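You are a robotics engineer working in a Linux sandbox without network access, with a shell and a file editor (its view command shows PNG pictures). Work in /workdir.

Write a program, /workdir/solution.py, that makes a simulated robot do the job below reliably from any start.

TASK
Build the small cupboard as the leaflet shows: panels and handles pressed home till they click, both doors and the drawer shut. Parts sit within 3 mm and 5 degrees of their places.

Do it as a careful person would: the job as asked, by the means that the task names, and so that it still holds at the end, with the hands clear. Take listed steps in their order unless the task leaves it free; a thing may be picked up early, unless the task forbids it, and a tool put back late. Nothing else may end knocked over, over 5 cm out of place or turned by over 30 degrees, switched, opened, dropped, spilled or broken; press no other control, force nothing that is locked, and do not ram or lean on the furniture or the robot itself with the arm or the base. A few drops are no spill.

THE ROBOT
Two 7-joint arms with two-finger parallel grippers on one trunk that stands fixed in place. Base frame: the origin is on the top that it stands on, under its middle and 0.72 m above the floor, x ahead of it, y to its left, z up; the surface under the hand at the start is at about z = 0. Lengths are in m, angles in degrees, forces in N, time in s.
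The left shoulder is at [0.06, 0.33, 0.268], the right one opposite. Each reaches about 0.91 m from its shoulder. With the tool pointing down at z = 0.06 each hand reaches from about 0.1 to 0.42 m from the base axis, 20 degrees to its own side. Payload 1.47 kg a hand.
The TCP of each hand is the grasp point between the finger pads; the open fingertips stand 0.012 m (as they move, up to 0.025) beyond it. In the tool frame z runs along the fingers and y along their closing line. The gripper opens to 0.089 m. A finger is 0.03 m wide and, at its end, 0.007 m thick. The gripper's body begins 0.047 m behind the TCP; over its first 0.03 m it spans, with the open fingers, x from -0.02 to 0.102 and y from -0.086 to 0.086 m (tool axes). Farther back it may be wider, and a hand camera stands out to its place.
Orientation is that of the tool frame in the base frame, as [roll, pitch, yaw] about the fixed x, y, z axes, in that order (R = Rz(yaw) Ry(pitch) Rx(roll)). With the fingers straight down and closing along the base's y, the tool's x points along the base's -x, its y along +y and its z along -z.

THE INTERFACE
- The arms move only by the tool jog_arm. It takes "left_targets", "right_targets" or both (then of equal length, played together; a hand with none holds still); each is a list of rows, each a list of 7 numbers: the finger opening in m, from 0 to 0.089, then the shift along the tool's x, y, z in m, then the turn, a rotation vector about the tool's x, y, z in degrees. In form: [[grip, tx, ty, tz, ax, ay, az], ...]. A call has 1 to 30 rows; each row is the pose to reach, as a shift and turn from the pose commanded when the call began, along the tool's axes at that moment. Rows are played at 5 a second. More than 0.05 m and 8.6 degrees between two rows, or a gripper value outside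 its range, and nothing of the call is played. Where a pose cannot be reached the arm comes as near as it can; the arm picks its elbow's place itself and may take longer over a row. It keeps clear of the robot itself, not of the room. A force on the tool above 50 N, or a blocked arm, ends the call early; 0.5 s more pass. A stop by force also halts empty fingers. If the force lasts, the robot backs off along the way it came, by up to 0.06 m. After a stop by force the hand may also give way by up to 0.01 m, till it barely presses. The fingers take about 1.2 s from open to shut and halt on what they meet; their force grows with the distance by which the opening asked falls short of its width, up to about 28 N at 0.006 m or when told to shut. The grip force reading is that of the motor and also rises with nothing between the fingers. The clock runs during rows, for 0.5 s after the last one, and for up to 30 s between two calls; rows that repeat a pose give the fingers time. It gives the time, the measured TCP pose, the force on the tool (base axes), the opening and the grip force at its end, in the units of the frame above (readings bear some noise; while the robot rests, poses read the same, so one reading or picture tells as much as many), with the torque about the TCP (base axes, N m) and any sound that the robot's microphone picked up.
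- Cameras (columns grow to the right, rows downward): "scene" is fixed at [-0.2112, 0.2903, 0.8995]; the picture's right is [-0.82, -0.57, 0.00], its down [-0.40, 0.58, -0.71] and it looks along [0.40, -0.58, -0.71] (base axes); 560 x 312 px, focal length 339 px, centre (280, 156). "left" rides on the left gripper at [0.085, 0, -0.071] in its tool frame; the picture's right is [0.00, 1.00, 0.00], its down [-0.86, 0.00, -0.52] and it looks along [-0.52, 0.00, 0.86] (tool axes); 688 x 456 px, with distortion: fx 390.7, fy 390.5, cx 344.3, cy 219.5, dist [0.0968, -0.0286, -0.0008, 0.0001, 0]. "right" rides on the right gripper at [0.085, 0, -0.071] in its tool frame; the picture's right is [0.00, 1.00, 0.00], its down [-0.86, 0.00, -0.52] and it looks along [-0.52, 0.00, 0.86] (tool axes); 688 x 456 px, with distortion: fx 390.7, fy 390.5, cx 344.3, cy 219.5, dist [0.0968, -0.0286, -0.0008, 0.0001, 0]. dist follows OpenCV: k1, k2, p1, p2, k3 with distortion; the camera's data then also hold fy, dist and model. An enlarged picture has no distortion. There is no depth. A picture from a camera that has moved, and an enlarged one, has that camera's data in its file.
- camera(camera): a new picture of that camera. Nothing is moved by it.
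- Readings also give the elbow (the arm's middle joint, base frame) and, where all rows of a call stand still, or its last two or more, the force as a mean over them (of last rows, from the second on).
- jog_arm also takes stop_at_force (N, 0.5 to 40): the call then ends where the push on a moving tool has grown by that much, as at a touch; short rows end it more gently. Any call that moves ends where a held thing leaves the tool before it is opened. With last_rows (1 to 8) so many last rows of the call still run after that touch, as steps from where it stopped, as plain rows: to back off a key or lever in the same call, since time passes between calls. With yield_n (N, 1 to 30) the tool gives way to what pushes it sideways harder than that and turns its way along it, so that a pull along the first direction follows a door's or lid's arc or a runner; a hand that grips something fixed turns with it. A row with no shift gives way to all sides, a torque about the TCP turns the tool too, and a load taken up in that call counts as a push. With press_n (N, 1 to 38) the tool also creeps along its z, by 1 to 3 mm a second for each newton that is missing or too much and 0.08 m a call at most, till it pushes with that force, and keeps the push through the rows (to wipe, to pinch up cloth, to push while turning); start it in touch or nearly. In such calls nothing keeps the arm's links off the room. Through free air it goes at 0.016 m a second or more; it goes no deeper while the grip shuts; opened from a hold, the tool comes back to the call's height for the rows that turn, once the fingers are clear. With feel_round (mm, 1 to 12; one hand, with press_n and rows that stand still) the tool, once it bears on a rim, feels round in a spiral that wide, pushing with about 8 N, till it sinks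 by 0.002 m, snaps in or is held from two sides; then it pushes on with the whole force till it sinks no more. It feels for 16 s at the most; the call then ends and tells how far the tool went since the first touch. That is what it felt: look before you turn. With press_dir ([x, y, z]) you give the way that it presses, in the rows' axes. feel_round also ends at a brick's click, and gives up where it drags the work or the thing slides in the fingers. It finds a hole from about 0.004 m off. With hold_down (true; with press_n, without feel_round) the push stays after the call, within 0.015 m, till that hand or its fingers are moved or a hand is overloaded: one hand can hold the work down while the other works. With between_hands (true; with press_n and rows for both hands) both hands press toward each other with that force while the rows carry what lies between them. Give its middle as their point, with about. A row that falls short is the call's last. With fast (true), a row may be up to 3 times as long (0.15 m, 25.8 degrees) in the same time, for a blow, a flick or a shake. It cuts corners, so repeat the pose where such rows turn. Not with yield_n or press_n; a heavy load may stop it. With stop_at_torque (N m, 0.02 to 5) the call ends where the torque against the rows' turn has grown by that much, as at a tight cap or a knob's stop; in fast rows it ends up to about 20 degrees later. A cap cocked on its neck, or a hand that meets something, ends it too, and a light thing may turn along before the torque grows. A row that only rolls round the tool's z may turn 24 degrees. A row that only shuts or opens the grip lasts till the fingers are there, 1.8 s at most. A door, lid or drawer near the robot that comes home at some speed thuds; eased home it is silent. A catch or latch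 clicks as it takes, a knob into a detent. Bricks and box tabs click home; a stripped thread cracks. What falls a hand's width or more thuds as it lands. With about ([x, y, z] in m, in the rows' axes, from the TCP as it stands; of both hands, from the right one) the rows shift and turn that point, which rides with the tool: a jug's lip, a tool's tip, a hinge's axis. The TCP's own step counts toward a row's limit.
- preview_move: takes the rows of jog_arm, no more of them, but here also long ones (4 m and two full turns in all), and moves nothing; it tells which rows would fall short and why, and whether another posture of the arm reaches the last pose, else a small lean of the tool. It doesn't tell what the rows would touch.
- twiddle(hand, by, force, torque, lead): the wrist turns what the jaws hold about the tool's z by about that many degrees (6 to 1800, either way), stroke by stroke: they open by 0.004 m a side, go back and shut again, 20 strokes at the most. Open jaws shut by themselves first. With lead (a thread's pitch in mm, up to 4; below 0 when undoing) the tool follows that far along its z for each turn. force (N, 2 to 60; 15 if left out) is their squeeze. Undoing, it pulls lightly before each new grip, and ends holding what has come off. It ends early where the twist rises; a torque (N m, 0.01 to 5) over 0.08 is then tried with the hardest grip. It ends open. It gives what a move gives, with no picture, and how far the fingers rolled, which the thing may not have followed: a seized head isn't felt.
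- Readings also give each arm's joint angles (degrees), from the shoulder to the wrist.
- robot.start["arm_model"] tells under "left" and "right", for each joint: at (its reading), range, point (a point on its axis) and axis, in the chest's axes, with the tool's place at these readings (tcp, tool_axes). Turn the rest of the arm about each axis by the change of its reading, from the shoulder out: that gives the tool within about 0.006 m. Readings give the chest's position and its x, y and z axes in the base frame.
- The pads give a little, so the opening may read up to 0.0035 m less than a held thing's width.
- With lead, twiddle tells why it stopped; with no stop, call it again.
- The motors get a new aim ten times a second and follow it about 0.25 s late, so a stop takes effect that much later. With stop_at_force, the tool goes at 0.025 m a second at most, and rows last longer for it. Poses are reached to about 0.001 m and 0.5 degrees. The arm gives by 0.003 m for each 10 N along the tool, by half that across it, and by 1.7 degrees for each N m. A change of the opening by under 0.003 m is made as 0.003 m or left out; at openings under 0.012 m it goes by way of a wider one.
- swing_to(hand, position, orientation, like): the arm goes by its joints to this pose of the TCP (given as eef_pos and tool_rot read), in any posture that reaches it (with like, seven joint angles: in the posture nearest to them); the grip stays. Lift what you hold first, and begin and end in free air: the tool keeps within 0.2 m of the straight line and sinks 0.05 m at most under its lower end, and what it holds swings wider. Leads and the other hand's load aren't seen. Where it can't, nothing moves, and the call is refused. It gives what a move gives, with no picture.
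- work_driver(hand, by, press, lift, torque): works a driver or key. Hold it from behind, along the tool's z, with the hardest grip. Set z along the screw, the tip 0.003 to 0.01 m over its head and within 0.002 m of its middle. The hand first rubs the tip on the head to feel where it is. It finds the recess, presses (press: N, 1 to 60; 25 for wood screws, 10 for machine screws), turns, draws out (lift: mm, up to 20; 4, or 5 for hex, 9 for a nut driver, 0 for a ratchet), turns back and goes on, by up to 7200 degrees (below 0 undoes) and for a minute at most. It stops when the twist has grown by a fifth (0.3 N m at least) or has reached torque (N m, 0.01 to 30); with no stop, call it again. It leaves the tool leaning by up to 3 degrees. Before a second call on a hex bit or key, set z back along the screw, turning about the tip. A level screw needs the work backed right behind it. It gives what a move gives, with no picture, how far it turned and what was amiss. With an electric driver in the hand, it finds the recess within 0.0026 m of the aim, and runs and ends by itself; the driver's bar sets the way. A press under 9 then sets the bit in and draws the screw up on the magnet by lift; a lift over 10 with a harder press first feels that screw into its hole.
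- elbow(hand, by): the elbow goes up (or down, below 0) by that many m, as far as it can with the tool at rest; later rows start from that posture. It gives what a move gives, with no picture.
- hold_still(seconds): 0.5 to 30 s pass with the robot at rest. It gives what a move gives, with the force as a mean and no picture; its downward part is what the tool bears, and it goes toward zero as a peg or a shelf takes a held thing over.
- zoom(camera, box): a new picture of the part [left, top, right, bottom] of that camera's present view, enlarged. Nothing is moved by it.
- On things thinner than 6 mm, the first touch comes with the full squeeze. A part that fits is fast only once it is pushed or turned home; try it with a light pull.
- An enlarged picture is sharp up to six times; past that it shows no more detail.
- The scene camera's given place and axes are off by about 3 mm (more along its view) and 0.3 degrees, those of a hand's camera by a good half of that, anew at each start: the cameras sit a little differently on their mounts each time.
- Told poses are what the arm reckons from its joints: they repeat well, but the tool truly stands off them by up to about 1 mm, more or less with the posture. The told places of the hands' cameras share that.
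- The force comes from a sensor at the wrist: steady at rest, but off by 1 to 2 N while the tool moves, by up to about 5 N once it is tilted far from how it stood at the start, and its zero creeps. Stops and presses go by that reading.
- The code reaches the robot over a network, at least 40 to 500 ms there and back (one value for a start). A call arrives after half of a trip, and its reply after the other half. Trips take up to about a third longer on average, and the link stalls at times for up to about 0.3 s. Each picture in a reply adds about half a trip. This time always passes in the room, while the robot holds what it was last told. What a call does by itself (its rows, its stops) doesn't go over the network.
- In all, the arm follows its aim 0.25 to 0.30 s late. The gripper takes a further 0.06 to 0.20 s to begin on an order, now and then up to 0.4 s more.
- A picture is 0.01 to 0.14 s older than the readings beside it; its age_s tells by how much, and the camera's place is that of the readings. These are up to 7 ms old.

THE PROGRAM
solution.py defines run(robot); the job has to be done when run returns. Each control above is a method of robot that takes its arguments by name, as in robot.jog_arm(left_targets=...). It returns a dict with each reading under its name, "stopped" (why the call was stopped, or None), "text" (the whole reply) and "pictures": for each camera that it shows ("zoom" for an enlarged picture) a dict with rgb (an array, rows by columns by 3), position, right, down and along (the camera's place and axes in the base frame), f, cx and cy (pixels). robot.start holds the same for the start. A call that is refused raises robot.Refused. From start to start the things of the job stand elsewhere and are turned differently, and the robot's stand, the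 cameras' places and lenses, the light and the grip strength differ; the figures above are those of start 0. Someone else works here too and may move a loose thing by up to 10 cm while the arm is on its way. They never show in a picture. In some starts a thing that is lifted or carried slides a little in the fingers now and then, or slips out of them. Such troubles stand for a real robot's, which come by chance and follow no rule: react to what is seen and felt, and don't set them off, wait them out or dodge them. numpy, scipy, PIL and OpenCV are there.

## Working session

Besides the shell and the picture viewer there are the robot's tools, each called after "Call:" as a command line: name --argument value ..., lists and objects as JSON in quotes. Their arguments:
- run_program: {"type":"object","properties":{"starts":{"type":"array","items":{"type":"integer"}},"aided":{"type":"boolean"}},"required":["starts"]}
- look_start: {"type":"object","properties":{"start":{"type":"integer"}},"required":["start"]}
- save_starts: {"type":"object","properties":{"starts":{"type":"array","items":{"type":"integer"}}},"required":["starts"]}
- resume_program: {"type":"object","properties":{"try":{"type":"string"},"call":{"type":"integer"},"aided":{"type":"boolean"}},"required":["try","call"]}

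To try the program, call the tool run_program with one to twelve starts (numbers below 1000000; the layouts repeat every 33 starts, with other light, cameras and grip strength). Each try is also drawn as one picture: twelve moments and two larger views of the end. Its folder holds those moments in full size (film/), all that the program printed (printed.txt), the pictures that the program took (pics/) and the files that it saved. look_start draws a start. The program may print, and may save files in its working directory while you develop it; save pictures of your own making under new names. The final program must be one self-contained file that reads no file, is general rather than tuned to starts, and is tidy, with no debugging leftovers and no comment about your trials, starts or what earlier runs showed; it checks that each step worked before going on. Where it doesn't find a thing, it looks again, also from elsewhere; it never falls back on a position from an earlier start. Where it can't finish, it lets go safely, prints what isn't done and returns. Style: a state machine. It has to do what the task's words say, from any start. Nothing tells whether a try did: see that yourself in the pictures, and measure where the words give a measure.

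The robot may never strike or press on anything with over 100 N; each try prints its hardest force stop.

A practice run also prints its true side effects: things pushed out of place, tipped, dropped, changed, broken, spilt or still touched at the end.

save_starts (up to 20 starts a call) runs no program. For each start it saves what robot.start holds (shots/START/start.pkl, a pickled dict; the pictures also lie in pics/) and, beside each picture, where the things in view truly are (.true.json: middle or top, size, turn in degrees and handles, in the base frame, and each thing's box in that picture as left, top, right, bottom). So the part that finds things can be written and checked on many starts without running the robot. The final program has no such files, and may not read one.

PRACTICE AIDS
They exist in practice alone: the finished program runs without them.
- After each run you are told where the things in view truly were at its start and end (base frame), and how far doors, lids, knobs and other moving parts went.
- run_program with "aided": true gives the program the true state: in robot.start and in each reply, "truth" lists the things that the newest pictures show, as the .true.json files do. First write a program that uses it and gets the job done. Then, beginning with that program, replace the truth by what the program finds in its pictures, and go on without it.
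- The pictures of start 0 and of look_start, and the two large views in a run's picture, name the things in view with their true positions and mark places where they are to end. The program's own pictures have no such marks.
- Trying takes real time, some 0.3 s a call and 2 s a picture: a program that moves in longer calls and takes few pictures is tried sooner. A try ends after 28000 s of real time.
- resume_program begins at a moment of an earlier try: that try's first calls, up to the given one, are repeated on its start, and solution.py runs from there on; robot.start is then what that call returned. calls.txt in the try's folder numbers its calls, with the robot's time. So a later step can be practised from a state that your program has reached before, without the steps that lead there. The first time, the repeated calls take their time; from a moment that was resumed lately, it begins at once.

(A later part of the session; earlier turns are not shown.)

```bash
cd /workdir; cat src/04_parts.py src/06_world.py
```

```text
# ---------------------------------------------------------------- the parts

MAKESHIFT = 3       # grasps from this cost on serve only to pick up what lies badly


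@dataclass(eq=False)
class Grasp:
    """Where the tool stands on a part, and the part's width between the fingers."""
    tool: np.ndarray
    width: float
    opening: float
    cost: float


def grasps(point, down, closing, width, bite, tilts=(0,), cost=0.0, room=24):
    """Grasps at a point of a part (mm). The fingers come along `down`, tilted about their closing
    line and `room` wider than the part, and their tips pass the point by `bite`."""
    upright = frame(np.array(point) * MM, np.array([np.cross(closing, down), closing, down]).T)
    width *= MM
    result = []
    for flip, tilt in product((0, 180), tilts):
        slope = np.tan(np.radians(tilt))
        aside = np.clip(bite * (1 / slope - slope) / 2, -8, 8) if tilt else 0
        corner = shift(15.5 * MM * np.sign(tilt), 0, -fingertips(width))
        tool = upright @ turn("z", flip) @ shift(-aside * MM, 0, bite * MM) @ turn("y", tilt) @ corner
        result.append(Grasp(tool, width, min(width + room * MM, WIDE), cost + abs(tilt) / 25))
    return result


def tipping(closing, width, ways, limits):
    """Grasps in which the fingers stay within two limits (mm) along two ways, so that a small part can be
    taken as it lies on the one side and be put down on the other."""
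    ways, result = np.array(ways), []
    for shares in ((1, 0.7), (0.7, 1)):
        down = unit(shares @ ways)
        point = np.linalg.pinv(ways) @ (limits - 16 * np.abs(ways @ np.cross(closing, down)))
        result += grasps(point, down, closing, width, 0, cost=MAKESHIFT, room=16)
    return result


class Kind:
    """A kind of thing: its shape, its grasps, and the turns that leave it the same."""

    def __init__(self, name, shape, holds=(), twins=()):
        self.name, self.shape, self.twins = name, shape, [np.eye(4), *twins]
        self.grasps = [g for g in holds if clearance(moved(hand_solids(g.opening), g.tool), shape.solids) > 0]

    def rests(self, margin=0.15):
        """The ways in which it can lie on the table, with this margin against toppling."""
        solids = self.shape.solids
        centre = np.average(solids[:, :3], 0, np.prod(solids[:, 12:15] + solids[:, 15:16], 1))
        points, result = self.shape.extent, []
        for *normal, offset in ConvexHull(points).equations:
            rest = shift(z=-offset) @ frame(rotation=Rotation.align_vectors([-UP], [normal])[0].as_matrix())
            placed, middle = apply(rest, points), apply(rest, centre)
            sides = ConvexHull(placed[placed[:, 2] < 0.7 * MM, :2], qhull_options="QJ").equations
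            steady = -np.max(sides @ [*middle[:2], 1]) > margin * middle[2]
            if steady and all(rest[2, :3] @ (other @ twin)[2, :3] < 0.985 for other in result for twin in self.twins):
                result.append(rest)
        return result

    def laid(self, rest, point, yaw):
        """The pose in which it rests with its middle over a point."""
        return flat(*point[:2], yaw) @ frame(-apply(rest, self.shape.middle) * [1, 1, 0]) @ rest


@cache
def spare_grasps(kind):
    """Grasps all around a part's main piece, for when it lies so badly that none of its own fits."""
    solids, result = kind.shape.solids, []
    middle, axes, half = solids[0, :3] / MM, solids[0, 3:12].reshape(3, 3), (solids[0, 12:15] + solids[0, 15]) / MM
    for (i, j, k), s, bite in product(permutations(range(3)), BOTH, (9, 18)):
        for along in between(-half[k], half[k], 14) if half[i] < 30 else ():
            result += grasps(middle - s * half[j] * axes[j] + along * axes[k], s * axes[j], axes[i], 2 * half[i],
                             bite, (*LEANS, -65, 65), MAKESHIFT + 18 / bite, 12)
    return [g for g in result if clearance(moved(hand_solids(g.width + 2 * MM), g.tool), solids) > 0
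            and clearance(moved(hand_solids(g.opening), g.tool), solids) > 0]


X, Y, Z = np.eye(3)
BOTH = (-1, 1)
LEANS = (0, -25, 25, -45, 45)
HALF_TURN = [turn("z", 180)]


def slots(back, side):
    return ([hole(s * back, 52, 22, 8.3, 2.85) for s in BOTH]
            + [hole(s * 82, t * side, 22, 2.85, 8.3) for s in BOTH for t in BOTH])


def by_faces(half):
    """Grasps on a panel's faces, over its lower edge or the lower part of a side edge."""
    edges = (((0, 0, 0), Z), ((half, 0, 16), -X), ((-half, 0, 16), X))
    return [g for point, down in edges for g in grasps(point, down, Y, 10, 20, LEANS, cost=MAKESHIFT, room=16)]


def by_edges(thickness):
    """Grasps on a board's faces, over each of its edges."""
    return [g for s in BOTH for x, y, down in ((90, 0, -X), (55, 60, -Y), (-55, 60, -Y))
            for g in grasps((x * s, y * s, thickness / 2), down * s, Z, thickness, 20, LEANS[:3], cost=MAKESHIFT, room=16)]


def panel(name, half, height, tabs):
    shape = Shape(box(half, 5, (0, height)), box(15, 2.5, (height - 1, height + 8)),
                  *[box((s * tabs - 8, s * tabs + 8), 2.5, (-8, 1)) for s in BOTH])
    holds = grasps((0, 0, height), -Z, Y, 10, 34, LEANS[:3])
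    holds += [g for s in BOTH for g in grasps((28 * s, 0, height), -Z, Y, 10, 30, LEANS, cost=0.8, room=16)]
    for s in BOTH:
        holds += grasps((0, 0, height + 17.5), s * Y, X, 30, 3.5, cost=MAKESHIFT, room=14)
        holds += [g for t in BOTH for g in grasps((tabs * t, 0, -17.5), s * Y, X, 16, 3.5, cost=MAKESHIFT, room=14)]
    return Kind(name, shape, holds + by_faces(half), HALF_TURN)


def door(name, s):
    """A door whose hinge is towards s times x."""
    shape = Shape(box((-42 * s, 37 * s), 5, (0, 93.4)), box((-42 * s, -35.7 * s), 5, (92, 99.4)),
                  box((1.2 * s, 37 * s), 5, (92, 99.4)), rod((37 * s, 0, 0.5), (37 * s, 0, 99.4), 5),
                  rod((37 * s, 0, -7), (37 * s, 0, 106.5), 2.85),
                  box((-36.5 * s, 30.7 * s), (-5.3, -4), (7.3, 76.8), "pink", 0.2), pitch=3)
    holds = grasps((0, 0, 99.4), -Z, Y, 10, 36, LEANS[:3])
    holds += [g for t in BOTH for g in grasps((22 * t, 0, 99.4), -Z, Y, 10, 34, LEANS[3:], cost=0.8, room=16)]
    for t in BOTH:
        holds += [g for z in (22, 72) for g in grasps((0, 0, z), t * Y, X, 84, 3.7, LEANS[:3], cost=MAKESHIFT)]
        holds += grasps((-38.85 * s, 0, 111), t * Y, X, 6.3, 3.5, cost=MAKESHIFT, room=14)
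    return Kind(name, shape, holds + by_faces(42))


def yellow(*arguments):
    return box(*arguments, "yellow", 0.5)


PLINTH = Kind("plinth", Shape(box(90, 60, (0, 22)), box(16, (-47.5, -43.5), (21, 27)), *slots(56, 28),
                              *[hole(s * 80, -53, 22, 3.3, 3.3) for s in BOTH]),
              grasps((0, -45.5, 25), -Z, Y, 4, 2, LEANS[:3]))
SHELF = Kind("shelf", Shape(box(90, 60, (0, 22)), box(6, (-33, 40), (21, 30)), *slots(36, 17)),
             grasps((0, 0, 26), -Z, X, 12, 3, LEANS[:3]) + by_edges(22))
TOP = Kind("top", Shape(box(90, 60, (0, 14)), box(50, 11, (13, 24)), yellow(86, (-60.7, -59), (4, 10)),
                        *[rod((s * 40, 0, 20), (s * 40, 0, 32), 3.8) for s in BOTH]),
           grasps((0, 0, 19), -Z, Y, 22, 4, LEANS[:3]) + by_edges(14))
PLAIN_BOARD = Kind("board", Shape(box(90, 60, (0, 20))), (), HALF_TURN)
TALL_BACK = panel("tall back", 87, 100, 56)
TALL_SIDE = panel("tall side", 45.5, 100, 28)
LOW_BACK = panel("low back", 87, 55, 36)
LOW_SIDE = panel("low side", 45.5, 55, 17)
LEFT_DOOR, RIGHT_DOOR = door("left door", -1), door("right door", 1)
CLIP = Kind("door handle",
            Shape(yellow(18, 8.1, (13, 18)), *[yellow(18, (5.4 * s, 8.1 * s), (0, 14)) for s in BOTH],
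                  yellow(15, (-23, -19), (0, 5.3)), *[yellow((11 * s, 15 * s), (-22, -7), (0, 5.3)) for s in BOTH],
                  pitch=2),
            grasps((0, 0, 12), -Z, Y, 16.2, 5, LEANS)
            + [g for down in (-Z, Z, Y) for g in grasps((0, 0, 9), down, X, 36, 6, LEANS, cost=1)]
            + [g for s in BOTH for z, closing, width in ((22.5, Y, 16.2), (9, Z, 18))
               for g in grasps((0, 0, z), s * X, closing, width, 0, cost=MAKESHIFT, room=16)]
            + [g for s in BOTH for g in tipping(Y, 16.2, (-Z, s * X), (-6.5, 16.5))]
            + [g for s in BOTH for g in tipping(X, 36, (Y, s * Z), (6.8, 9 * s + 7.7))]
            + tipping(X, 36, (Z, (0, -0.65, 0.76)), (16.7, 17.5)))
HANDLE = Kind("carrying handle",
              Shape(rod((-31, 0, 34.2), (31, 0, 34.2), 5.9, "yellow"),
                    *[rod((40 * s, 0, 0), (40 * s, 0, 13.3), 8.9, "yellow") for s in BOTH],
                    *[rod((40 * s, 0, 6), (40 * s, 0, 27), 5.9, "yellow") for s in BOTH],
                    *[rod((40 * s, 0, 27), (32 * s, 0, 34.5), 5.9, "yellow") for s in BOTH], pitch=2),
              grasps((0, 0, 34.2), -Z, Y, 12, 9, LEANS[:3])
              + [g for s in BOTH for _, down, closing in [turn("x", 7.2 * s)[:3, :3].T]
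                 for g in grasps((0, 0, 34.2), s * down, closing, 12, 4.8, LEANS[:3], room=16)],
              HALF_TURN)
DRAWER = Kind("drawer",
              Shape(box(87, (0, 8), (0, 54.3)), box(76, (7, 104.5), (0, 12), bevel=2),
                    box(75, (102, 104.5), (0, 52)), *[box((73.5 * s, 76 * s), (7, 103.5), (0, 52)) for s in BOTH],
                    yellow(25.5, (-19.5, -14), (25, 30.5)),
                    *[yellow((20 * s, 25.5 * s), (-18, 1), (25, 30.5)) for s in BOTH]),
              grasps((0, 4, 43), -Z, Y, 8, 10.5, LEANS[:3], room=16)
              + [g for s in BOTH for g in grasps((74.75 * s, 70, 43), -Z, X, 2.5, 10.5, LEANS, MAKESHIFT, room=16)]
              + [g for down in (-Z, Z, Y) for g in grasps((0, -17, 28), down, X, 51, 6, LEANS, cost=MAKESHIFT)])
LEAFLET = Kind("leaflet", Shape(box(210, (0, 3), (0, 282), "paper"), pitch=12))
LEAFLET_REST = turn("x", -20)

POCKETS = [(TALL_BACK, 0, 110), (TALL_SIDE, -62, 55), (TALL_SIDE, 62, 55), (LEFT_DOOR, -62, 0),
           (RIGHT_DOOR, 62, 0), (LOW_BACK, 0, -55), (LOW_SIDE, -62, -110), (LOW_SIDE, 62, -110)]
POCKETS = [(kind, mm(x, y, 16)) for kind, x, y in POCKETS]
RACKED = [kind for kind, _ in POCKETS]
DOORS = (LEFT_DOOR, RIGHT_DOOR)
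INSERT = Kind("insert", Shape(box(122.8, 128.6, (0, 8), "grey"), *[
    piece.moved(shift(*pocket[:2, 3])) for kind, pocket in POCKETS for half in [kind.shape.bounds[1, 0] / MM]
    for piece in (box(half + 6.5, 12, (7, 26.4), "grey"), hole(0, 0, 26.4, half + 1.3, 6.4, "grey"))], pitch=8))


def pockets_for(kind):
    """All the frames in the insert in which a part can stand. The long pockets have a pad where a low
    side has its tabs."""
    length = kind.shape.bounds[1, 0] - MM if kind in RACKED else np.inf
    return [pocket @ twin for own, pocket in POCKETS for twin in (np.eye(4), *HALF_TURN)
            if length < own.shape.bounds[1, 0] and not (kind is LOW_SIDE and own in (TALL_BACK, LOW_BACK))]


def joined(members, pitch=4.0):
    """One shape of several (kind, frame) pairs."""
    return Shape(*[piece.moved(T) for kind, T in members for piece in kind.shape.pieces], pitch=pitch)


FULL_RACK = Kind("rack", joined([(INSERT, np.eye(4))] + POCKETS, pitch=6))


# ---------------------------------------------------------------- the room, and moving about in it

MAST = solids_of(rod((0, 0, -50), (0, 0, 20), 45),
                 *[rod((-20 * k, 0, 100 * k), (-20 * k - 35, 0, 100 * k + 175), 28) for k in range(7)])
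TABLE = solids_of(box(2000, 2000, (-500, 0)))
OPEN = 0.04


@dataclass(eq=False)
class Thing:
    """Something on the table. `pocket` is its frame in the insert while it stands there."""
    kind: Kind
    pose: np.ndarray
    pocket: np.ndarray = None
    lost: bool = False
    seen_by: Arm = None

    @property
    def solids(self):
        return moved(self.kind.shape.solids, self.pose)

    @property
    def corners(self):
        return apply(self.pose, self.kind.shape.corners)

    @property
    def middle(self):
        return apply(self.pose, self.kind.shape.middle)

    def surroundings(self, margin):
        return self.corners + margin * unit(self.corners - self.middle)


@dataclass
class Load:
    """A thing in the hand; `seat` is its frame in the tool's, `origin` where it was taken from."""
    thing: Thing
    grasp: Grasp
    seat: np.ndarray
    origin: np.ndarray


def looking(target, distance, azimuth, tilt=31.15):
    """The tool's pose for a camera that looks at the target from the given side."""
    camera = frame(target) @ turn("z", azimuth) @ turn("y", tilt) @ shift(z=distance)
    return camera @ turn("x", 180) @ turn("z", 90) @ inverse(CAMERA)


def around(arm, azimuth, distance):
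    """A point on the table, by its bearing and distance from an arm's base."""
    return apply(flat(*arm.shoulder[:2], azimuth), (distance, 0, 0))


class World:
    """The arms and the things around them. Plans and makes moves that touch nothing."""

    def __init__(self, robot):
        self.arms = self.left, self.right = Arm(robot, "left"), Arm(robot, "right")
        self.things = []
        self.fixed = TABLE
        self.floor = 0.27
        self.random = np.random.default_rng(0)
        self.parked = {}
        for arm, azimuth in zip(self.arms, (150, -150)):
            aside = frame(around(arm, azimuth, 0.38) + 0.3 * UP) @ turn("z", azimuth + 180) @ DOWN
            self.parked[arm] = arm.postures(aside)[0]

    def other(self, arm):
        return self.left if arm is self.right else self.right

    def standing(self, without=()):
        return [thing for thing in self.things if thing not in without and not any(a.holds(thing) for a in self.arms)]

    def obstacles(self, arm, without=(), planning=False):
        """All that an arm has to avoid. For planning, the other arm counts as parked unless it presents its load."""
        other = self.other(arm)
        joints = self.parked[other] if planning and not other.presenting else other.joints
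        hand = moved(other.hand(), other.frames(joints)[7])
        robot = grown(np.vstack([MAST, other.links(joints), hand[:HAND_SIZE]]), SELF_GAP)
        load = [] if any(map(other.holds, without)) else [hand[HAND_SIZE:]]
        return np.vstack([self.fixed, robot, *load, *[thing.solids for thing in self.standing(without)]])

    def view(self, arm, points=None):
        """A picture from where the hand is: of these points, or of all that its camera sees."""
        other = self.other(arm)
        fingers = np.vstack([moved(finger_solids(each.width), each.pose) for each in (arm, other)])
        bodies = np.vstack([MAST, arm.links(arm.joints)[:3], other.links(other.joints), moved(PALM, other.pose)])
        if points is not None:
            rays = np.linspace((arm.pose @ CAMERA)[:3, 3], (points[:, None] + points) / 2, 16).reshape(-1, 3)
            bodies = bodies[distances(rays, bodies).min(0) < 0.015]
        return View(arm.picture(points), arm.lens, fingers, bodies)

    def follow(self, arm, poses, hand, obstacles, like=None, caution=1.0):
        """Joint angles that take the arm through these poses in one posture with its links clear, or None."""
        choices = cache(lambda k: arm.postures(poses[k]))
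        for first in choices(0)[:12] if like is None else nearest(choices(0), like, 60)[:6]:
            chain = [first]
            while len(chain) < len(poses) and len(following := nearest(choices(len(chain)), chain[-1], 45)):
                chain.append(following[0])
            if len(chain) == len(poses) and arm.fits(np.array(chain), hand, obstacles, caution):
                return chain
        return None

    def way_out(self, arm, pose, joints, obstacles):
        """Poses that lead from a pose up, and away from a shoulder, till the hand is in the open; and the
        posture there."""
        hand, poses = arm.hand(), [pose]
        away = min([(pose[:3, 3] - each.shoulder) * [1, 1, 0] for each in self.arms], key=np.linalg.norm)
        for _ in range(14):
            solids = moved(hand, poses[-1])
            low, room = lowest(solids) < self.floor, clearance(solids, obstacles, OPEN + MM)
            if not low and room > OPEN and arm.fits(joints, hand, obstacles, 2):
                break
            ways = (UP, unit(away)) if low or np.linalg.norm(away) > 0.25 else (unit(away), UP)
            for following in (frame(0.025 * way) @ poses[-1] for way in ways):
                if (clearance(moved(hand, following), obstacles) > min(room - MM, 3 * MM)
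                        and (chain := self.follow(arm, [following], hand, obstacles, joints, 0.7))):
                    poses, joints = poses + [following], chain[0]
                    break
            else:
                break
        return poses, joints

    def route(self, arm, end, obstacles):
        """Postures through which the arm can swing to the given one. Except close to the two ends, the
        hand stays above all low things and well away from the others."""
        hand, start = arm.hand(), arm.joints
        ends = arm.frames(np.array([start, end]))[7]
        lows = [lowest(moved(hand, pose)) for pose in ends]
        caution = next((c for c in (1.6, 1.2, 0.8) if arm.fits(np.array([start, end]), hand, obstacles, c + 0.2)), 0.3)

        def free(a, b):
            joints = np.linspace(a, b, int(np.max(np.abs(b - a) / [3, 3, 3, 3, 5, 5, 10])) + 2)[1:]
            tools = arm.frames(joints)[7]
            away = np.linalg.norm(tools[:, None, :3, 3] - ends[:, :3, 3], axis=2)
            solids = grown(moved(hand, tools), np.repeat(np.minimum(0.3 * away.min(1), 0.8 * OPEN), len(hand)))
            tools[:, 2, 3] -= np.minimum(self.floor, np.min(lows + 0.4 * away, 1)) - 0.015
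            return (lowest(moved(hand, tools)) > 0 and clearance(solids, obstacles, MM) > 0
                    and arm.fits(joints, hand, obstacles, caution))

        trees = [[start]], [[end]]
        tips = [tree[0] for tree in trees]
        for attempt in range(300):
            if len(tips) == 2 and free(tips[0][-1], tips[1][-1]):
                stops, way = tips[0] + tips[1][::-1], [start]
                while len(stops) > 1:
                    stops = stops[next((k for k in range(len(stops) - 1, 1, -1) if free(stops[0], stops[k])), 1):]
                    way.append(stops[0])
                return way
            detour = self.random.normal([0, -1, 0, 0, 0, 0, 0], [1, 0.7, 0.7, 1, 1, 1, 1]) * min(8 + attempt, 45)
            if attempt < 120:       # these detours keep the tool's tilt
                detour[2], detour[4], detour[5] = 0, 0, -detour[1] - detour[3]
            target = np.clip(start + self.random.uniform() * (end - start) + detour, *arm.limits)
            tips = []
            for tree in trees:
                branch = min(tree, key=lambda branch: np.abs(branch[-1] - target).sum())
                steps = (branch[-1] + share * (target - branch[-1]) for share in (1, 0.5, 0.2))
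                if (step := next((step for step in steps if free(branch[-1], step)), None)) is not None:
                    tree.append(branch + [step])
                    tips.append(tree[-1])
        raise Trouble(f"the {arm.side} arm finds no free way")

    def travel(self, arm, goal, like=None, alone=True):
        """Takes the hand to the goal: straight if that is near and free, else up, over and down."""
        if alone and not self.other(arm).presenting:
            self.park(self.other(arm))
        obstacles, hand = self.obstacles(arm), arm.hand()
        distance, angle = gap(arm.aim, goal)
        if distance < 0.16 and angle < 35 and (like is None or np.abs(like - arm.joints).max() < 45):
            way = line(arm.aim, goal)
            if clearance(moved(hand, way), obstacles) > 0.004 and self.follow(arm, way, hand, obstacles, arm.joints):
                return arm.slide(goal)
        if not (chain := (self.follow(arm, [goal], hand, obstacles, like)
                          or self.follow(arm, [goal], hand, obstacles, like, 0.5))):
            raise Trouble(f"the {arm.side} arm cannot get there")
        coming, end = self.way_out(arm, goal, chain[0], obstacles)
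        if leaving := self.way_out(arm, arm.aim, arm.joints, obstacles)[0][1:]:
            arm.trace(leaving)
        for _ in range(3):
            if (all(arm.swing(joints, coming[-1] if joints is end else None)
                    for joints in self.route(arm, end, obstacles)[1:])
                    or arm.aim is coming[-1] and self.follow(arm, coming[::-1], hand, obstacles, arm.joints, 0.5)):
                return arm.trace(coming[-2::-1]) if len(coming) > 1 else None
        raise Trouble(f"the {arm.side} arm does not take the planned posture")

    def spread(self, arm, opening):
        """Sets the empty fingers, after backing out of a spot that is too tight for that."""
        obstacles = self.obstacles(arm)
        if abs(opening - arm.opening) > MM and clearance(moved(hand_solids(opening), arm.aim), obstacles) < 0.012:
            arm.trace(self.way_out(arm, arm.aim, arm.joints, obstacles)[0])
        arm.grip(opening)

    def park(self, arm):
        """Puts an arm aside, if need be after the other one."""
        if np.abs(arm.joints - self.parked[arm]).max() > 20:
            for mover in (arm, self.other(arm), arm):
                with suppress(Trouble):
                    self.travel(mover, mover.frames(self.parked[mover])[7], self.parked[mover], alone=False)
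                    if mover is arm:
                        return
            raise Trouble(f"the {arm.side} arm cannot get out of the way")
```

```bash
cd /workdir; cat src/07_sight.py
```

```text
# ---------------------------------------------------------------- finding things

BOARDS = (PLINTH, SHELF, TOP)
ROUGH = (6, 3, 2)
CELL = 10 * MM
SEEN = 0.62
ALL_SIDES = (20, 110, 200, 290)
FRONT = (290, 250, 320, 220)
FROM_ABOVE = ((31.15, 0), (12, 0), (45, 0.02), (45, 0.12))
FROM_ASIDE = ((55, 0.03), (55, 0.12), (45, 0.04), (45, 0.14), (35, 0.1))
IN_POCKET = (0.2, 0.15, 0, 0.5, 0, 0.15)
IN_HAND = (0.7, 0.1, 1.0, 0, 1.3, 0)
SWINGING = solids_of(box(89, (-100, -47), (23, 198), "dark"))       # where doors and drawer may stand ajar


def square(centre, half):
    return centre[:2] + half * np.array(list(product(BOTH, BOTH)))


class Sight(World):
    """Finds the things with the hand cameras and keeps track of them."""

    def __init__(self, robot):
        super().__init__(robot)
        self.table = self.bare = self.insert = self.cupboard = None

    # ---- the first look over the table

    def overview(self, height=0.6, offset=0):
        """Pictures of the whole table within reach, from above. A camera's first one shows its shut fingers,
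        whose black sets the colour balance."""
        views = []
        for arm, azimuths in ((self.left, (-40, 5)), (self.right, (50, 5, -40, -85))):
            for azimuth in np.add(azimuths, offset):
                with suppress(Trouble):
                    self.spread(arm, 0 if arm.lens.balance is None else WIDE)
                    self.travel(arm, looking(around(arm, azimuth, 0.375), height, azimuth, -3))
                    views.append(self.view(arm))
        if not views:
            raise Trouble("the table cannot be looked over")
        return views

    def map_room(self, views):
        """Finds the table's outline, its bare wood and the leaflet."""
        grid = ground((-0.3, -1.1), (1.1, 0.9), CELL / 2)
        wood = cv2.morphologyEx(np.uint8(evidence(views, "wood", grid) > 0.5), cv2.MORPH_OPEN, np.ones((7, 7)))
        hull = ConvexHull(grid[wood > 0][:, :2])
        self.table = hull.points[hull.vertices]
        inland = np.max(np.insert(grid[..., :2], 2, 1, axis=2) @ hull.equations.T, 2) < -0.04
        self.bare = grid[::2, ::2], wood[::2, ::2]
        white = np.uint8((evidence(views, "grey", grid) > 0) & inland)
        found = [(0.3, None)]
        for contour in cv2.findContours(white, cv2.RETR_EXTERNAL, cv2.CHAIN_APPROX_SIMPLE)[0]:
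            ring = np.array([grid[i, j] for j, i in cv2.approxPolyDP(cv2.convexHull(contour), 3, True)[:, 0]])
            for a, b in zip(ring, np.roll(ring, -1, 0)):
                if np.linalg.norm(b - a) > 0.3 and np.cross(b - a, a)[2] > 0:
                    guess = flat(*(a + b)[:2] / 2, np.degrees(np.arctan2(*(b - a)[1::-1]))) @ LEAFLET_REST
                    found.append(fit(LEAFLET.shape, guess, views, MAST, reaches=(24, 12, 6, 4))[::-1])
        leaflet = max(found, key=by_merit)[1]
        wall = self.table[:, 0].max() / MM + 30
        self.fixed = np.vstack([TABLE, solids_of(box((wall, wall + 500), 2000, (0, 2000)))])
        if leaflet is not None:
            self.things.append(Thing(LEAFLET, leaflet))
            back = leaflet @ shift(z=0.282) @ turn("x", 40)
            self.fixed = np.vstack([self.fixed, moved(solids_of(box(210, (0, 3), (-282, 0))), back)])
            self.floor = 0.15

    def candidates(self, kinds, views, region, without=(), count=3, rests=None, reaches=ROUGH):
        """The likeliest things of these kinds in a region of the table, the best first, each with its merit."""
        others, found = self.blockers(*without), []
        doubt = 0.03 if all(view.lens.calibrated for view in views) else 0.2
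        for kind in kinds:
            guesses = [guess for rest in rests or kind.rests()
                       for guess in search(kind.shape, rest, views, region, others, count)]
            for score, guess in sorted(guesses, key=by_merit, reverse=True)[:2 * count]:
                if score > 0.3:
                    pose, share = fit(kind.shape, guess, views, others, (1, 1, doubt, 0, 0, 1), reaches=reaches)
                    merit = (score + share + agreement(kind.shape, pose, views, others, 0.6)) / 3
                    found.append((merit, Thing(kind, shift(z=(guess - pose)[2, 3]) @ pose)))
        return sorted(found, key=by_merit, reverse=True)

    def count(self, kind):
        return sum(thing.kind is kind for thing in self.things)

    def vacant(self, thing):
        return all(clearance(thing.solids, other.solids) > -3 * MM for other in self.standing([thing]))

    def survey(self, attempt):
        """Looks the table over, and tells the names of the parts that are still missing."""
        views = self.overview(0.6 - 0.04 * attempt, 12 * attempt * (-1) ** attempt)
        if not self.count(LEAFLET):
            self.map_room(views)
        upright = [np.eye(4)]
        if self.insert is None:
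            for merit, rack in self.candidates([FULL_RACK], views, self.table, (), 2, upright)[:1]:
                if merit > 0.5:
                    self.insert = Thing(INSERT, rack.pose)
                    self.things += [self.insert] + [Thing(kind, rack.pose @ pocket, pocket) for kind, pocket in POCKETS]
        for kind, number in ((DRAWER, 1), (HANDLE, 1), (CLIP, 2)):
            if self.count(kind) < number:
                rests = None if attempt or kind is HANDLE else upright
                for merit, thing in self.candidates([kind], views, self.table, (), 4 * number, rests):
                    if merit > 0.48 and self.count(kind) < number and self.vacant(thing):
                        self.things.append(thing)
        boards = []
        for merit, board in self.candidates([PLAIN_BOARD], views, self.table, (), 10, upright):
            if merit > 0.45 and self.vacant(board):
                self.things.append(board)
                boards.append(board)
        for board in boards:
            if not all(map(self.count, BOARDS)):
                with suppress(Trouble):
                    self.recognise(board)
        self.things = [thing for thing in self.things if thing.kind is not PLAIN_BOARD]
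        self.cupboard = next((thing for thing in self.things if thing.kind is PLINTH), None)
        grid, bare = self.bare
        for thing in self.things:
            if thing.kind.grasps and thing.pocket is None:
                bare[distances(grid.reshape(-1, 3), thing.solids).min(1).reshape(bare.shape) < 0.03] = 1
        wanted = [*RACKED, *BOARDS, DRAWER, HANDLE, CLIP, CLIP]
        return sorted({kind.name for kind in wanted if self.count(kind) < wanted.count(kind)})

    def recognise(self, board):
        """Looks at a board from one side after the other, until it is plain which it is and how it lies."""
        views = []
        for vantage in self.vantages(board)[:3]:
            views.append(self.look(*vantage, board.surroundings(0.035)))
            found = self.candidates(BOARDS, views, square(board.middle, 0.03), [board], 2, [np.eye(4)], (5, 2.5, 1.2))
            if not found or found[0][0] < 0.5:
                return
            merit, best = found[0]
            rivals = [m for m, rival in found if rival.kind is not best.kind or gap(rival.pose, best.pose)[1] > 20]
            if merit > max(0.85 - 0.05 * len(views), 0.06 + max(rivals, default=0)) and not self.count(best.kind):
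                board.kind, board.pose = best.kind, best.pose
                return

    # ---- close looks

    def vantages(self, thing, arms=None, distance=None, sides=ALL_SIDES):
        """Arms and poses for a close look at a thing from these sides, the easiest first."""
        corners = thing.corners
        target, slants = np.r_[thing.middle[:2], max(corners[:, 2].max() - 0.03, 0.01)], FROM_ABOVE
        if sides is FRONT and target[2] > 0.15:
            target, slants = thing.middle, FROM_ASIDE
        distance = distance or np.clip(0.14 + 0.8 * np.ptp(corners[:, :2], axis=0).max(), 0.2, 0.31)
        found = []
        for arm, side in product(arms or self.arms, sides):
            obstacles, hand = self.obstacles(arm, planning=True), arm.hand() if arm.load else hand_solids(WIDE)
            for tilt, farther in slants:
                pose = looking(target, distance + farther, yaw_of(thing.pose) + side, tilt)
                chain = clearance(moved(hand, pose), obstacles) > 0.02 and self.follow(arm, [pose], hand, obstacles)
                if chain:
                    effort = np.abs(chain[0] - arm.joints).max() / 200 + strain(chain[0]) + (tilt != slants[0][0])
                    found.append((effort + (abs(side % 180 - 90) > 45), arm, pose, chain[0]))
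                    break
        return [entry[1:] for entry in sorted(found, key=by_merit)]

    def go_looking(self, arm, pose, joints):
        if not arm.load:
            self.spread(arm, WIDE)
        self.travel(arm, pose, joints)

    def look(self, arm, pose, joints, points=None):
        self.go_looking(arm, pose, joints)
        return self.view(arm, points)

    def circle(self, vantages, points=None, count=3):
        """Pictures from several of these vantages, all by the arm that has the most of them."""
        arms, views = [arm for arm, _, _ in vantages], []
        best = max(arms, key=lambda arm: min(arms.count(arm), count), default=None)
        for vantage in sorted([v for v in vantages if v[0] is best][:count], key=lambda vantage: vantage[2][6]):
            with suppress(Trouble):
                views.append(self.look(*vantage, points))
        return best, views

    def blockers(self, *without):
        """The solids that may hide things: of the other things, and of fingers that hold something."""
        fingers = [moved(finger_solids(arm.width)[:4], arm.pose) for arm in self.arms if arm.load]
        return np.vstack([MAST, *fingers, *[thing.solids for thing in self.things if thing not in without]])

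    def whole(self, thing):
        """A thing's shape, the insert's with what stands in it, and the solids of all else."""
        if thing is not self.insert:
            return thing.kind.shape, self.blockers(thing)
        racked = [other for other in self.standing() if other.pocket is not None]
        members = [(other.kind, other.pocket) for other in racked if not other.lost]
        return joined([(INSERT, np.eye(4))] + members, 6), self.blockers(thing, *racked)

    def note(self, thing, pose, arm=None):
        """Takes a new pose for a thing, and for what stands in its pockets."""
        for other in self.things:
            if thing is self.insert and other.pocket is not None:
                other.pose = pose @ inverse(thing.pose) @ other.pose
        thing.pose, thing.seen_by, thing.lost = pose, arm, False

    def calibrate(self, arm):
        """Finds how the camera sits on its mount, from pictures of one board from all sides."""
        options = [(self.vantages(thing, [arm]), thing) for thing in self.standing()
                   if thing is self.cupboard or thing.kind in BOARDS]
        vantages, thing = max(options, key=lambda option: (min(len(option[0]), 3), option[1] is self.cupboard))
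        views = self.circle(vantages, thing.corners, 4)[1]
        if len(views) > 1:
            shape, others = self.whole(thing)
            pose, share = fit(shape, thing.pose, views, others, reaches=(8, 5, 3, 2, 1, 0.6), calibrate=True)
            if share < 0.6:
                arm.lens.mount[:] = 0
                self.find(thing)
                raise Trouble(f"the {thing.kind.name} was not where it had been")
            self.note(thing, pose, arm if thing is self.cupboard else None)
        arm.lens.calibrated = True

    def observe(self, thing, arm, enough=SEEN):
        """Fits a thing to a new picture from where the hand is. Gives the picture if it matches well enough."""
        handed = self.other(arm).holds(thing)
        view = self.view(arm, thing.surroundings(0.035 if handed else 0.003 if thing.seen_by else 0.015))
        shape, others = self.whole(thing)
        if handed:
            merit, pose = locate(shape, thing.pose, [view], others, IN_HAND, self.other(arm).pose @ mm(z=15))
        elif thing.pocket is None:
            merit, pose = locate(shape, thing.pose, [view], others)
            if merit < SEEN and thing is self.cupboard:
                merit, pose = locate(shape, thing.pose, [view], np.vstack([others, moved(SWINGING, thing.pose)]))
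        else:
            upright = self.insert.pose @ thing.pocket
            merit, pose = locate(shape, upright, [view], others, IN_POCKET, upright)
        if merit > SEEN:
            self.note(thing, pose, arm)
        return view if merit > enough else None

    def inspect(self, thing, vantages):
        """Measures where a thing stands from one of the first vantages, and gives the picture."""
        for arm, pose, joints in vantages[:3]:
            self.go_looking(arm, pose, joints)
            if view := self.observe(thing, arm):
                return view
        thing.lost = True
        raise Trouble(f"the {thing.kind.name} is not where it was")

    # ---- things that were moved or dropped

    def find(self, thing):
        """Searches for a thing that is not where it was: close by first, then over the whole table."""
        last, bulky = thing.pose, thing in (self.cupboard, self.insert)
        thing.pocket = thing.seen_by = None
        shape, others = self.whole(thing)
        while not bulky and clearance(moved(shape.solids, last), np.vstack([TABLE, others])) > MM:
            last = mm(z=-2) @ last
        for attempt in range(4):
            if attempt < 2:
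                spot = Thing(PLAIN_BOARD, flat(*last[:2, 3], 45 * attempt))
                views = self.circle(self.vantages(spot, distance=0.45 + 0.1 * attempt))[1]
                guesses = views and [pinpoint(shape, last, 0.25 + 0.15 * attempt, views, others, bulky)]
            else:
                views = self.overview(0.68 - 0.04 * attempt, 12 * (attempt - 2))
                found = self.candidates([thing.kind], views, self.table, [thing], 3, [np.eye(4)] if bulky else None)
                guesses = [(merit, guess.pose) for merit, guess in found[:3]]
            if any(merit > 0.4 and self.confirm(thing, pose, bulky) for merit, pose in guesses):
                return
            self.note(thing, last)
            thing.lost = True
        raise Impasse(f"the {thing.kind.name} is not to be found")

    def confirm(self, thing, guess, upright):
        """Looks closely from several sides at where a thing seems to be, and tells whether it is there."""
        self.note(thing, guess)
        arm, views = self.circle(self.vantages(thing), thing.surroundings(0.03))
        if not views:
            return False
        kind, (shape, others) = thing.kind, self.whole(thing)
        merit, pose = pinpoint(shape, guess, 0.06, views, others, upright)
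        thing.pocket = self.pocket_at(kind, pose)
        if thing.pocket is None and not upright:
            leaning = merit - 0.2 / len(views), pose
            merit, pose = max(leaning, lying(kind, apply(pose, shape.middle), views, others), key=by_merit)
        self.note(thing, pose, arm)
        for twin in self.standing([thing]):
            if twin.kind is kind and merit > SEEN and np.linalg.norm(twin.middle - thing.middle) < 15 * MM:
                self.note(twin, pose)
                return False
        return merit > SEEN - (0.15 if upright else 0.05)

    def pocket_at(self, kind, pose):
        """The frame of the pocket in which a part stands at this pose, or None."""
        return next((pocket for pocket in pockets_for(kind)
                     if np.all(np.less(gap(self.insert.pose @ pocket, pose), (6 * MM, 15)))), None)
```

```bash
cd /workdir; cat src/08_plan.py
```

```text
# ---------------------------------------------------------------- the leaflet's steps, and which hand takes what

@dataclass(eq=False)
class Step:
    """One part's step. Shifts are from its seat, in the cupboard's axes."""
    kind: Kind
    seat: np.ndarray                                    # its frame in the cupboard
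    way: tuple                                          # the shifts through which it comes
    ledge: np.ndarray                                   # a shift at which it would rest beside its seat
    spots: tuple                                        # its points (mm) on which fingertips can press it home
    push: float = 0.0                                   # how hard it is pushed in the hand, if it clicks
    short: np.ndarray = field(default_factory=shift)    # the shift at which the hand leaves it
    pokes: int = 0


def steps_of_leaflet():
    def lowered(x, y, high=45, ledge=8):
        return (mm(x, y, high), mm(x, y, ledge + 6), mm(z=ledge + 6)), mm(x, y, ledge)

    def panels(back, side, z, top):
        return [Step(back, mm(0, 52, z), *lowered(7, 0), [(0, 0, top + 8)], 32),
                *[Step(side, mm(82 * s, 0, z) @ turn("z", 90), *lowered(0, -7, top + 40), [(0, 0, top + 8)], 32)
                  for s in BOTH]]

    return [*panels(TALL_BACK, TALL_SIDE, 22, 100),
            *[Step(kind, mm(43 * s, -53, 22), *lowered(7 * s, -4, 140), [(-25 * s, -5, 45), (-25 * s, -23, 78)])
              for kind, s in zip(DOORS, BOTH)],
            *[Step(CLIP, mm(25.75 * s, -53, 102.4), *lowered(24 * s, 7, 50, 19), [(0, 0, 18)], 32) for s in BOTH],
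            Step(SHELF, mm(z=122), *lowered(0, 7), [(0, 30, 30), (-75, 0, 22), (75, 0, 22)], 42),
            *panels(LOW_BACK, LOW_SIDE, 144, 55),
            Step(TOP, mm(z=199), *lowered(0, 7), [(0, 45, 14), (-72, 0, 14), (72, 0, 14)], 42),
            Step(HANDLE, mm(z=223), *lowered(7, 0), [(0, 0, 40), (-30, 0, 40), (30, 0, 40)], 25),
            Step(DRAWER, mm(0, -57.5, 144), (mm(0, -125, 25), mm(0, -117, 1.5)), None,
                 [(0, 0, 44), (0, -19.5, 22)], short=mm(y=-37.5))]


@dataclass
class Move:
    """One carry: of what, by which arm and grasp, from which posture to which, and to where. `then` is the
    carry by the other hand, if that takes the thing over in the air."""
    thing: Thing
    arm: Arm
    grasp: Grasp
    taking: np.ndarray
    putting: np.ndarray
    goal: np.ndarray
    cost: float
    final: bool = False
    then: "Move" = None


LOW = (mm(z=8),)
TURNS = (0, -20, 20, -45, 45, -90, 90)
SCOOP = 40           # the slope at which a fingertip can touch the table
BACKING = np.array([mm(z=-back) for back in (0, 50, 100)])


@cache
def compatible(*pair):
    """Whether two hands have room for these grasps on a part at the same time."""
    return clearance(*[moved(hand_solids(grasp.opening), grasp.tool @ BACKING) for grasp in pair]) > SELF_GAP + 4 * MM


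class Planner(Sight):
    """Chooses arms and grasps, and places to set a part down where it has to be taken anew."""

    def __init__(self, robot):
        super().__init__(robot)
        self.failures = Counter()
        self.meeting = cache(self.meeting)

    def holds(self, thing, pose, way=(mm(z=60),), exact=False, among=None):
        """The arms and grasps that can take or leave a thing at a pose, each with its cost and posture."""
        result, usable = {}, [grasp for grasp in among or thing.kind.grasps if not exact or grasp.cost < MAKESHIFT]
        for arm in self.arms:
            obstacles = self.obstacles(arm, [thing], planning=True)
            if pose is not thing.pose and clearance(moved(thing.kind.shape.solids, way[0] @ pose), obstacles) < 5 * MM:
                continue
            for grasp in usable:
                tool, hand = pose @ grasp.tool, hand_solids(grasp.opening)
                poses = [tool, tool @ mm(z=-25), tool @ mm(z=-50), *[T @ tool for T in way[::-1]]]
                solids = moved(hand, poses)
                if lowest(solids) > 0.5 * MM and clearance(solids, obstacles) > 0.5 * MM:
                    loaded = np.vstack([hand, moved(thing.kind.shape.solids, inverse(grasp.tool))])
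                    chain = self.follow(arm, [tool, *poses[2:]], loaded, obstacles)
                    if chain:
                        result[arm, grasp] = (grasp.cost + max(map(strain, chain)), chain[0])
        return result

    def clearings(self, thing):
        """Points of bare table with room for a part: one handy for each arm, and one for both."""
        grid, bare = self.bare
        radius = np.linalg.norm(np.ptp(thing.kind.shape.bounds, axis=0)) / 2
        room = cv2.distanceTransform(np.pad(bare[1:-1, 1:-1], 1), cv2.DIST_L2, 5) * CELL
        spots, room = grid[room > radius], room[room > radius]
        room = np.minimum(room, distances(spots, self.blockers(thing)).min(1) - 0.01)
        spots, room = spots[room > radius], room[room > radius]
        reaches = [np.linalg.norm(spots[:, :2] - arm.shoulder[:2], axis=1) for arm in self.arms]
        costs = (*[abs(reach - 0.38) for reach in reaches], 2 * np.maximum(*reaches))
        return spots[list({np.argmin(cost - 2 * np.minimum(room, 0.12)) for cost in costs if len(cost)})]

    def layovers(self, thing):
        """Poses in which a part can be left for a while: in a free pocket, on the cupboard or on bare table."""
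        taken = [other.pocket for other in self.standing([thing]) if other.pocket is not None]
        poses = [self.insert.pose @ pocket for pocket in pockets_for(thing.kind)
                 if all(gap(pocket, other)[0] > MM for other in taken)]
        if thing.kind is HANDLE and self.cupboard.kind.shape.bounds[1, 2] > 0.2:
            poses += [self.cupboard.pose @ turn("z", yaw) @ mm(0, 74 if yaw % 180 else 44, 213) @ twin
                      for yaw in (0, 90, 180, 270) for twin in HANDLE.twins]
        return poses + [thing.kind.laid(rest @ twin, spot, yaw) for spot, rest, twin, yaw in product(
            self.clearings(thing), thing.kind.rests(), thing.kind.twins, range(0, 360, 45))]

    def seats(self, thing, step):
        """The ways of holding a part at its seat, for each of the turns that leave it the same."""
        axes = frame(rotation=self.cupboard.pose[:3, :3])
        way = [axes @ T @ inverse(axes @ step.short) for T in step.way]
        poses = [self.cupboard.pose @ step.short @ step.seat @ twin for twin in thing.kind.twins]
        return [(pose, self.holds(thing, pose, way, exact=True)) for pose in poses]

    def meeting(self, thing, giver, given, taken):
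        """A pose in the air in which a thing can pass from one grasp to the other, with both postures; or None."""
        arms = giver, self.other(giver)
        ways, hands = zip(*[(grasp.tool @ BACKING, hand_solids(grasp.opening)) for grasp in (given, taken)])
        across = unit((ways[1][2] - ways[0][2])[:3, 3]) * np.sign(arms[1].shoulder[1])
        aligned = frame(rotation=Rotation.align_vectors([Y], [across])[0].as_matrix())
        turns = [turn("z", yaw) @ turn("y", roll) @ aligned for yaw in (0, -35, 35) for roll in range(0, 360, 45)]
        turns.sort(key=lambda T: (T @ (given.tool + taken.tool))[2, 2])
        obstacles = [self.obstacles(arm, [thing], planning=True) for arm in arms]
        for T, place in product(turns[:15], ((0.36, 0, 0.3), (0.32, 0, 0.42))):
            pose = frame(place) @ T @ frame(-(given.tool + taken.tool)[:3, 3] / 2)
            chains = [clearance(moved(np.vstack([hand, moved(thing.kind.shape.solids, inverse(way[0]))]), pose @ way),
                                near) > 0.025 and self.follow(arm, pose @ way, hand, near)
                      for arm, hand, way, near in zip(arms, hands, ways, obstacles)]
            if all(chain and strain(chain[0]) < 1.5 for chain in chains):
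                return pose, chains[0][0], chains[1][0]
        return None

    def cheapest(self, thing, holds, targets):
        """The easiest carry from a set of holds to one of the (pose, holds) targets, by one hand if that can
        be done and else by both; or None."""
        pairs = [(cost + more + 0.2 * (last[0] is not self.cupboard.seen_by) + 5 * (first != last)
                  + 0.5 * sum(self.failures[thing, arm, grasp] for arm, grasp in {first, last}),
                  first, last, taking, putting, goal)
                 for first, (cost, taking) in holds.items() for goal, there in targets
                 for last, (more, putting) in there.items()
                 if first == last or first[0] is not last[0] and compatible(first[1], last[1])]
        for cost, first, last, taking, putting, goal in sorted(pairs, key=by_merit)[:100]:
            if first == last:
                return Move(thing, *first, taking, putting, goal, cost)
            if meeting := self.meeting(thing, *first, last[1]):
                pose, giving, receiving = meeting
                return Move(thing, *first, taking, giving, pose, cost, then=Move(thing, *last, receiving, putting, goal, 0))
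        return None

    def plan(self, thing, step):
        """The next carry that brings a part towards its seat, or None."""
        self.meeting.cache_clear()
        here, targets, stations, offers = self.holds(thing, thing.pose), self.seats(thing, step), [], []
        blocked = not here and clearance(thing.solids, self.cupboard.solids, 0.2) < 0.1
        if move := self.make_way(thing, step, np.inf if blocked else least(targets)):
            return move
        for hops in range(4 if here else 0):
            if move := self.cheapest(thing, here, targets):
                (move.then or move).final = hops == 0
                offers.append(move)
            if offers and (hops or not move.then):
                return min(offers, key=lambda offer: offer.cost)
            stations = stations or [(pose, self.holds(thing, pose, exact=self.pocket_at(thing.kind, pose) is not None))
                                    for pose in self.layovers(thing)]
            targets = [(pose, {key: (cost + move.cost + 2, joints) for key, (cost, joints) in holds.items()})
                       for pose, holds in stations if (move := self.cheapest(thing, holds, targets))]
        return None

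    def scoops(self, board):
        """The ways of standing an upside-down board on its edge, each with its cost, arm, side, grasp, first
        posture and poses of the tool: before the near edge, under it, at the pinch, and on up."""
        solids, others, hand = board.kind.shape.solids, self.blockers(board), hand_solids(WIDE)
        *halves, thickness = solids[0, 12:15] * [1, 1, 2]
        for yaw in (0, 90, 180, 270) if board.kind in BOARDS and tilt_of(board.pose) > 150 else ():
            face, half = turn("z", yaw) @ shift(z=thickness), halves[yaw % 180 == 0]
            far, *near = apply(board.pose @ face, [(0, -half, 0), (-0.016, half, 0), (0.016, half, 0)])
            pivot, edge = flat(*far[:2], yaw_of(board.pose @ face) + 180), np.r_[np.mean(near, 0)[:2], np.min(near, 0)[2]]
            bite = min((edge[2] - 5.7 * MM) / np.sin(np.radians(SCOOP)), 0.02)
            way = pivot @ turn("x", np.linspace(SCOOP, 90, 6)) @ shift(y=half) @ DOWN @ inverse(face)
            way[:, 2, 3] += np.linspace(0, 4 * MM, 6)
            pinches = grasps(apply(face, (0, half, -thickness / 2)) / MM, -face[:3, 1], Z, thickness / MM, bite / MM)
            for arm, grasp in product(self.arms, pinches if bite > 2.5 * MM and far[2] < 0.02 else ()):
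                pinch, lift = way[0] @ grasp.tool, -way[0][:3, 2]
                touching = pinch[:3, 3] - lift * WIDE / 2 + pinch[:3, 2] * (fingertips(WIDE) - bite)
                under = frame(edge - touching - 4 * MM * pivot[:3, 1]) @ pinch
                pushed = frame((under - pinch)[:3, 3] - lift * (under - pinch)[2, 3] / lift[2]) @ way
                poses = [frame((bite + 0.012) * pivot[:3, 1] + 0.015 * UP) @ under, under, *(pushed @ grasp.tool)]
                obstacles = self.obstacles(arm, [board], planning=True)
                if (clearance(moved(hand, poses), obstacles) > -0.5 * MM
                        and clearance(moved(solids, pushed), others) > min(clearance(board.solids, others), 0) - 2 * MM
                        and (chain := self.follow(arm, poses, hand, obstacles))):
                    cost = max(map(strain, chain)) + 20 * half - 100 * bite + self.failures[board, arm, yaw]
                    yield cost, arm, yaw, grasp, chain[0], poses

    def runs(self, thing):
        """The free ways along which a part can be dragged, each with its cost and heading. The best ones end
        where a hand can take it."""
        start, solids, (grid, bare) = thing.pose, thing.solids, self.bare
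        others = np.vstack([self.blockers(thing), *[arm.links(arm.joints)[:1] for arm in self.arms]])
        for heading, length in product(turn("z", np.arange(0, 360, 30)), (0.04, 0.08, 0.13)):
            run = -length * heading[:3, 1]
            rooms = [clearance(moved(solids, frame(share * run)), others, 0.1) for share in np.linspace(0, 1, 6)]
            ahead = np.linalg.norm(grid[..., :2] - (thing.middle + run)[:2], axis=2) < 0.06
            if min(rooms) > min(rooms[0], 0.01) - 2 * MM and bare[ahead].sum() > 0.7 * np.pi * (0.06 / CELL) ** 2:
                thing.pose = frame(run) @ start
                ways = len(self.holds(thing, thing.pose)) + len(list(self.scoops(thing)))
                thing.pose = start
                yield 0.3 * length - rooms[-1] + 1 / (1 + 3 * min(ways, 4)), run, heading

    def cramped(self, step):
        """A cost for the cupboard, or the drawer's run, being so near a shoulder that this would sweep over it."""
        run = solids_of(box(90, (-180 if step.kind is DRAWER else -60, 60), (0, 20)))
        axes = np.array([around(arm, 0, 0) for arm in self.arms])
        return 30 * max(0, 0.165 - distances(axes, moved(run, self.cupboard.pose)).min())

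    def make_way(self, thing, step, effort):
        """The smallest move of the cupboard after which the work on it is easy, or at least possible; or None."""
        cupboard, start, effort = self.cupboard, self.cupboard.pose, effort + self.cramped(step)
        if effort < 1.5 or effort < np.inf and step.kind in (RIGHT_DOOR, CLIP, SHELF):
            return None
        obstacles, shifts = self.obstacles(self.left, [cupboard], planning=True), np.arange(-4, 5) * 0.025
        goals = [shift(x, y) @ start @ turn("z", yaw) for x, y, yaw in product(shifts, shifts, TURNS) if x or y or yaw]
        goals.sort(key=lambda goal: np.dot(gap(goal, start), (25, 1 / 30))
                   - 60 * clearance(moved(PLAIN_BOARD.shape.solids, goal), self.blockers(cupboard), 0.05))
        best, tries = (max(1.0, effort - 1), None), 60
        for goal in goals if self.holds(cupboard, start, LOW) else ():
            cupboard.pose = goal
            way = np.array([mm(z=10) @ T for T in line(start, goal, 0.01)])
            if (self.cramped(step) + 0.2 > best[0] or clearance(moved(cupboard.kind.shape.solids, way), obstacles) < 5 * MM
                    or not self.holds(thing, thing.pose)):
                continue
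            bother, tries = least(self.seats(thing, step)) + self.cramped(step), tries - 1
            if bother < best[0]:
                along, there = self.holds(cupboard, start, way[::-2] @ inverse(start)), self.holds(cupboard, goal, LOW)
                best = (bother, move) if (move := self.cheapest(cupboard, along, [(goal, there)])) else best
            if best[0] < 1 or (tries < 0 and best[0] < np.inf):
                break
        cupboard.pose = start
        return best[1]


def least(targets):
    """The lowest cost among (pose, holds) pairs."""
    return min((cost for _, holds in targets for cost, _ in holds.values()), default=np.inf)


def assembly(steps):
    """The cupboard after these steps. It can be lifted by the parts that are snapped into it."""
    holds = [replace(grasp, tool=step.seat @ grasp.tool) for step in steps if step.push and step.kind is not CLIP
             for grasp in step.kind.grasps if grasp.tool[2, 2] < -0.8]
    return Kind("cupboard", joined([(PLINTH, np.eye(4))] + [(step.kind, step.seat) for step in steps]), holds)
```

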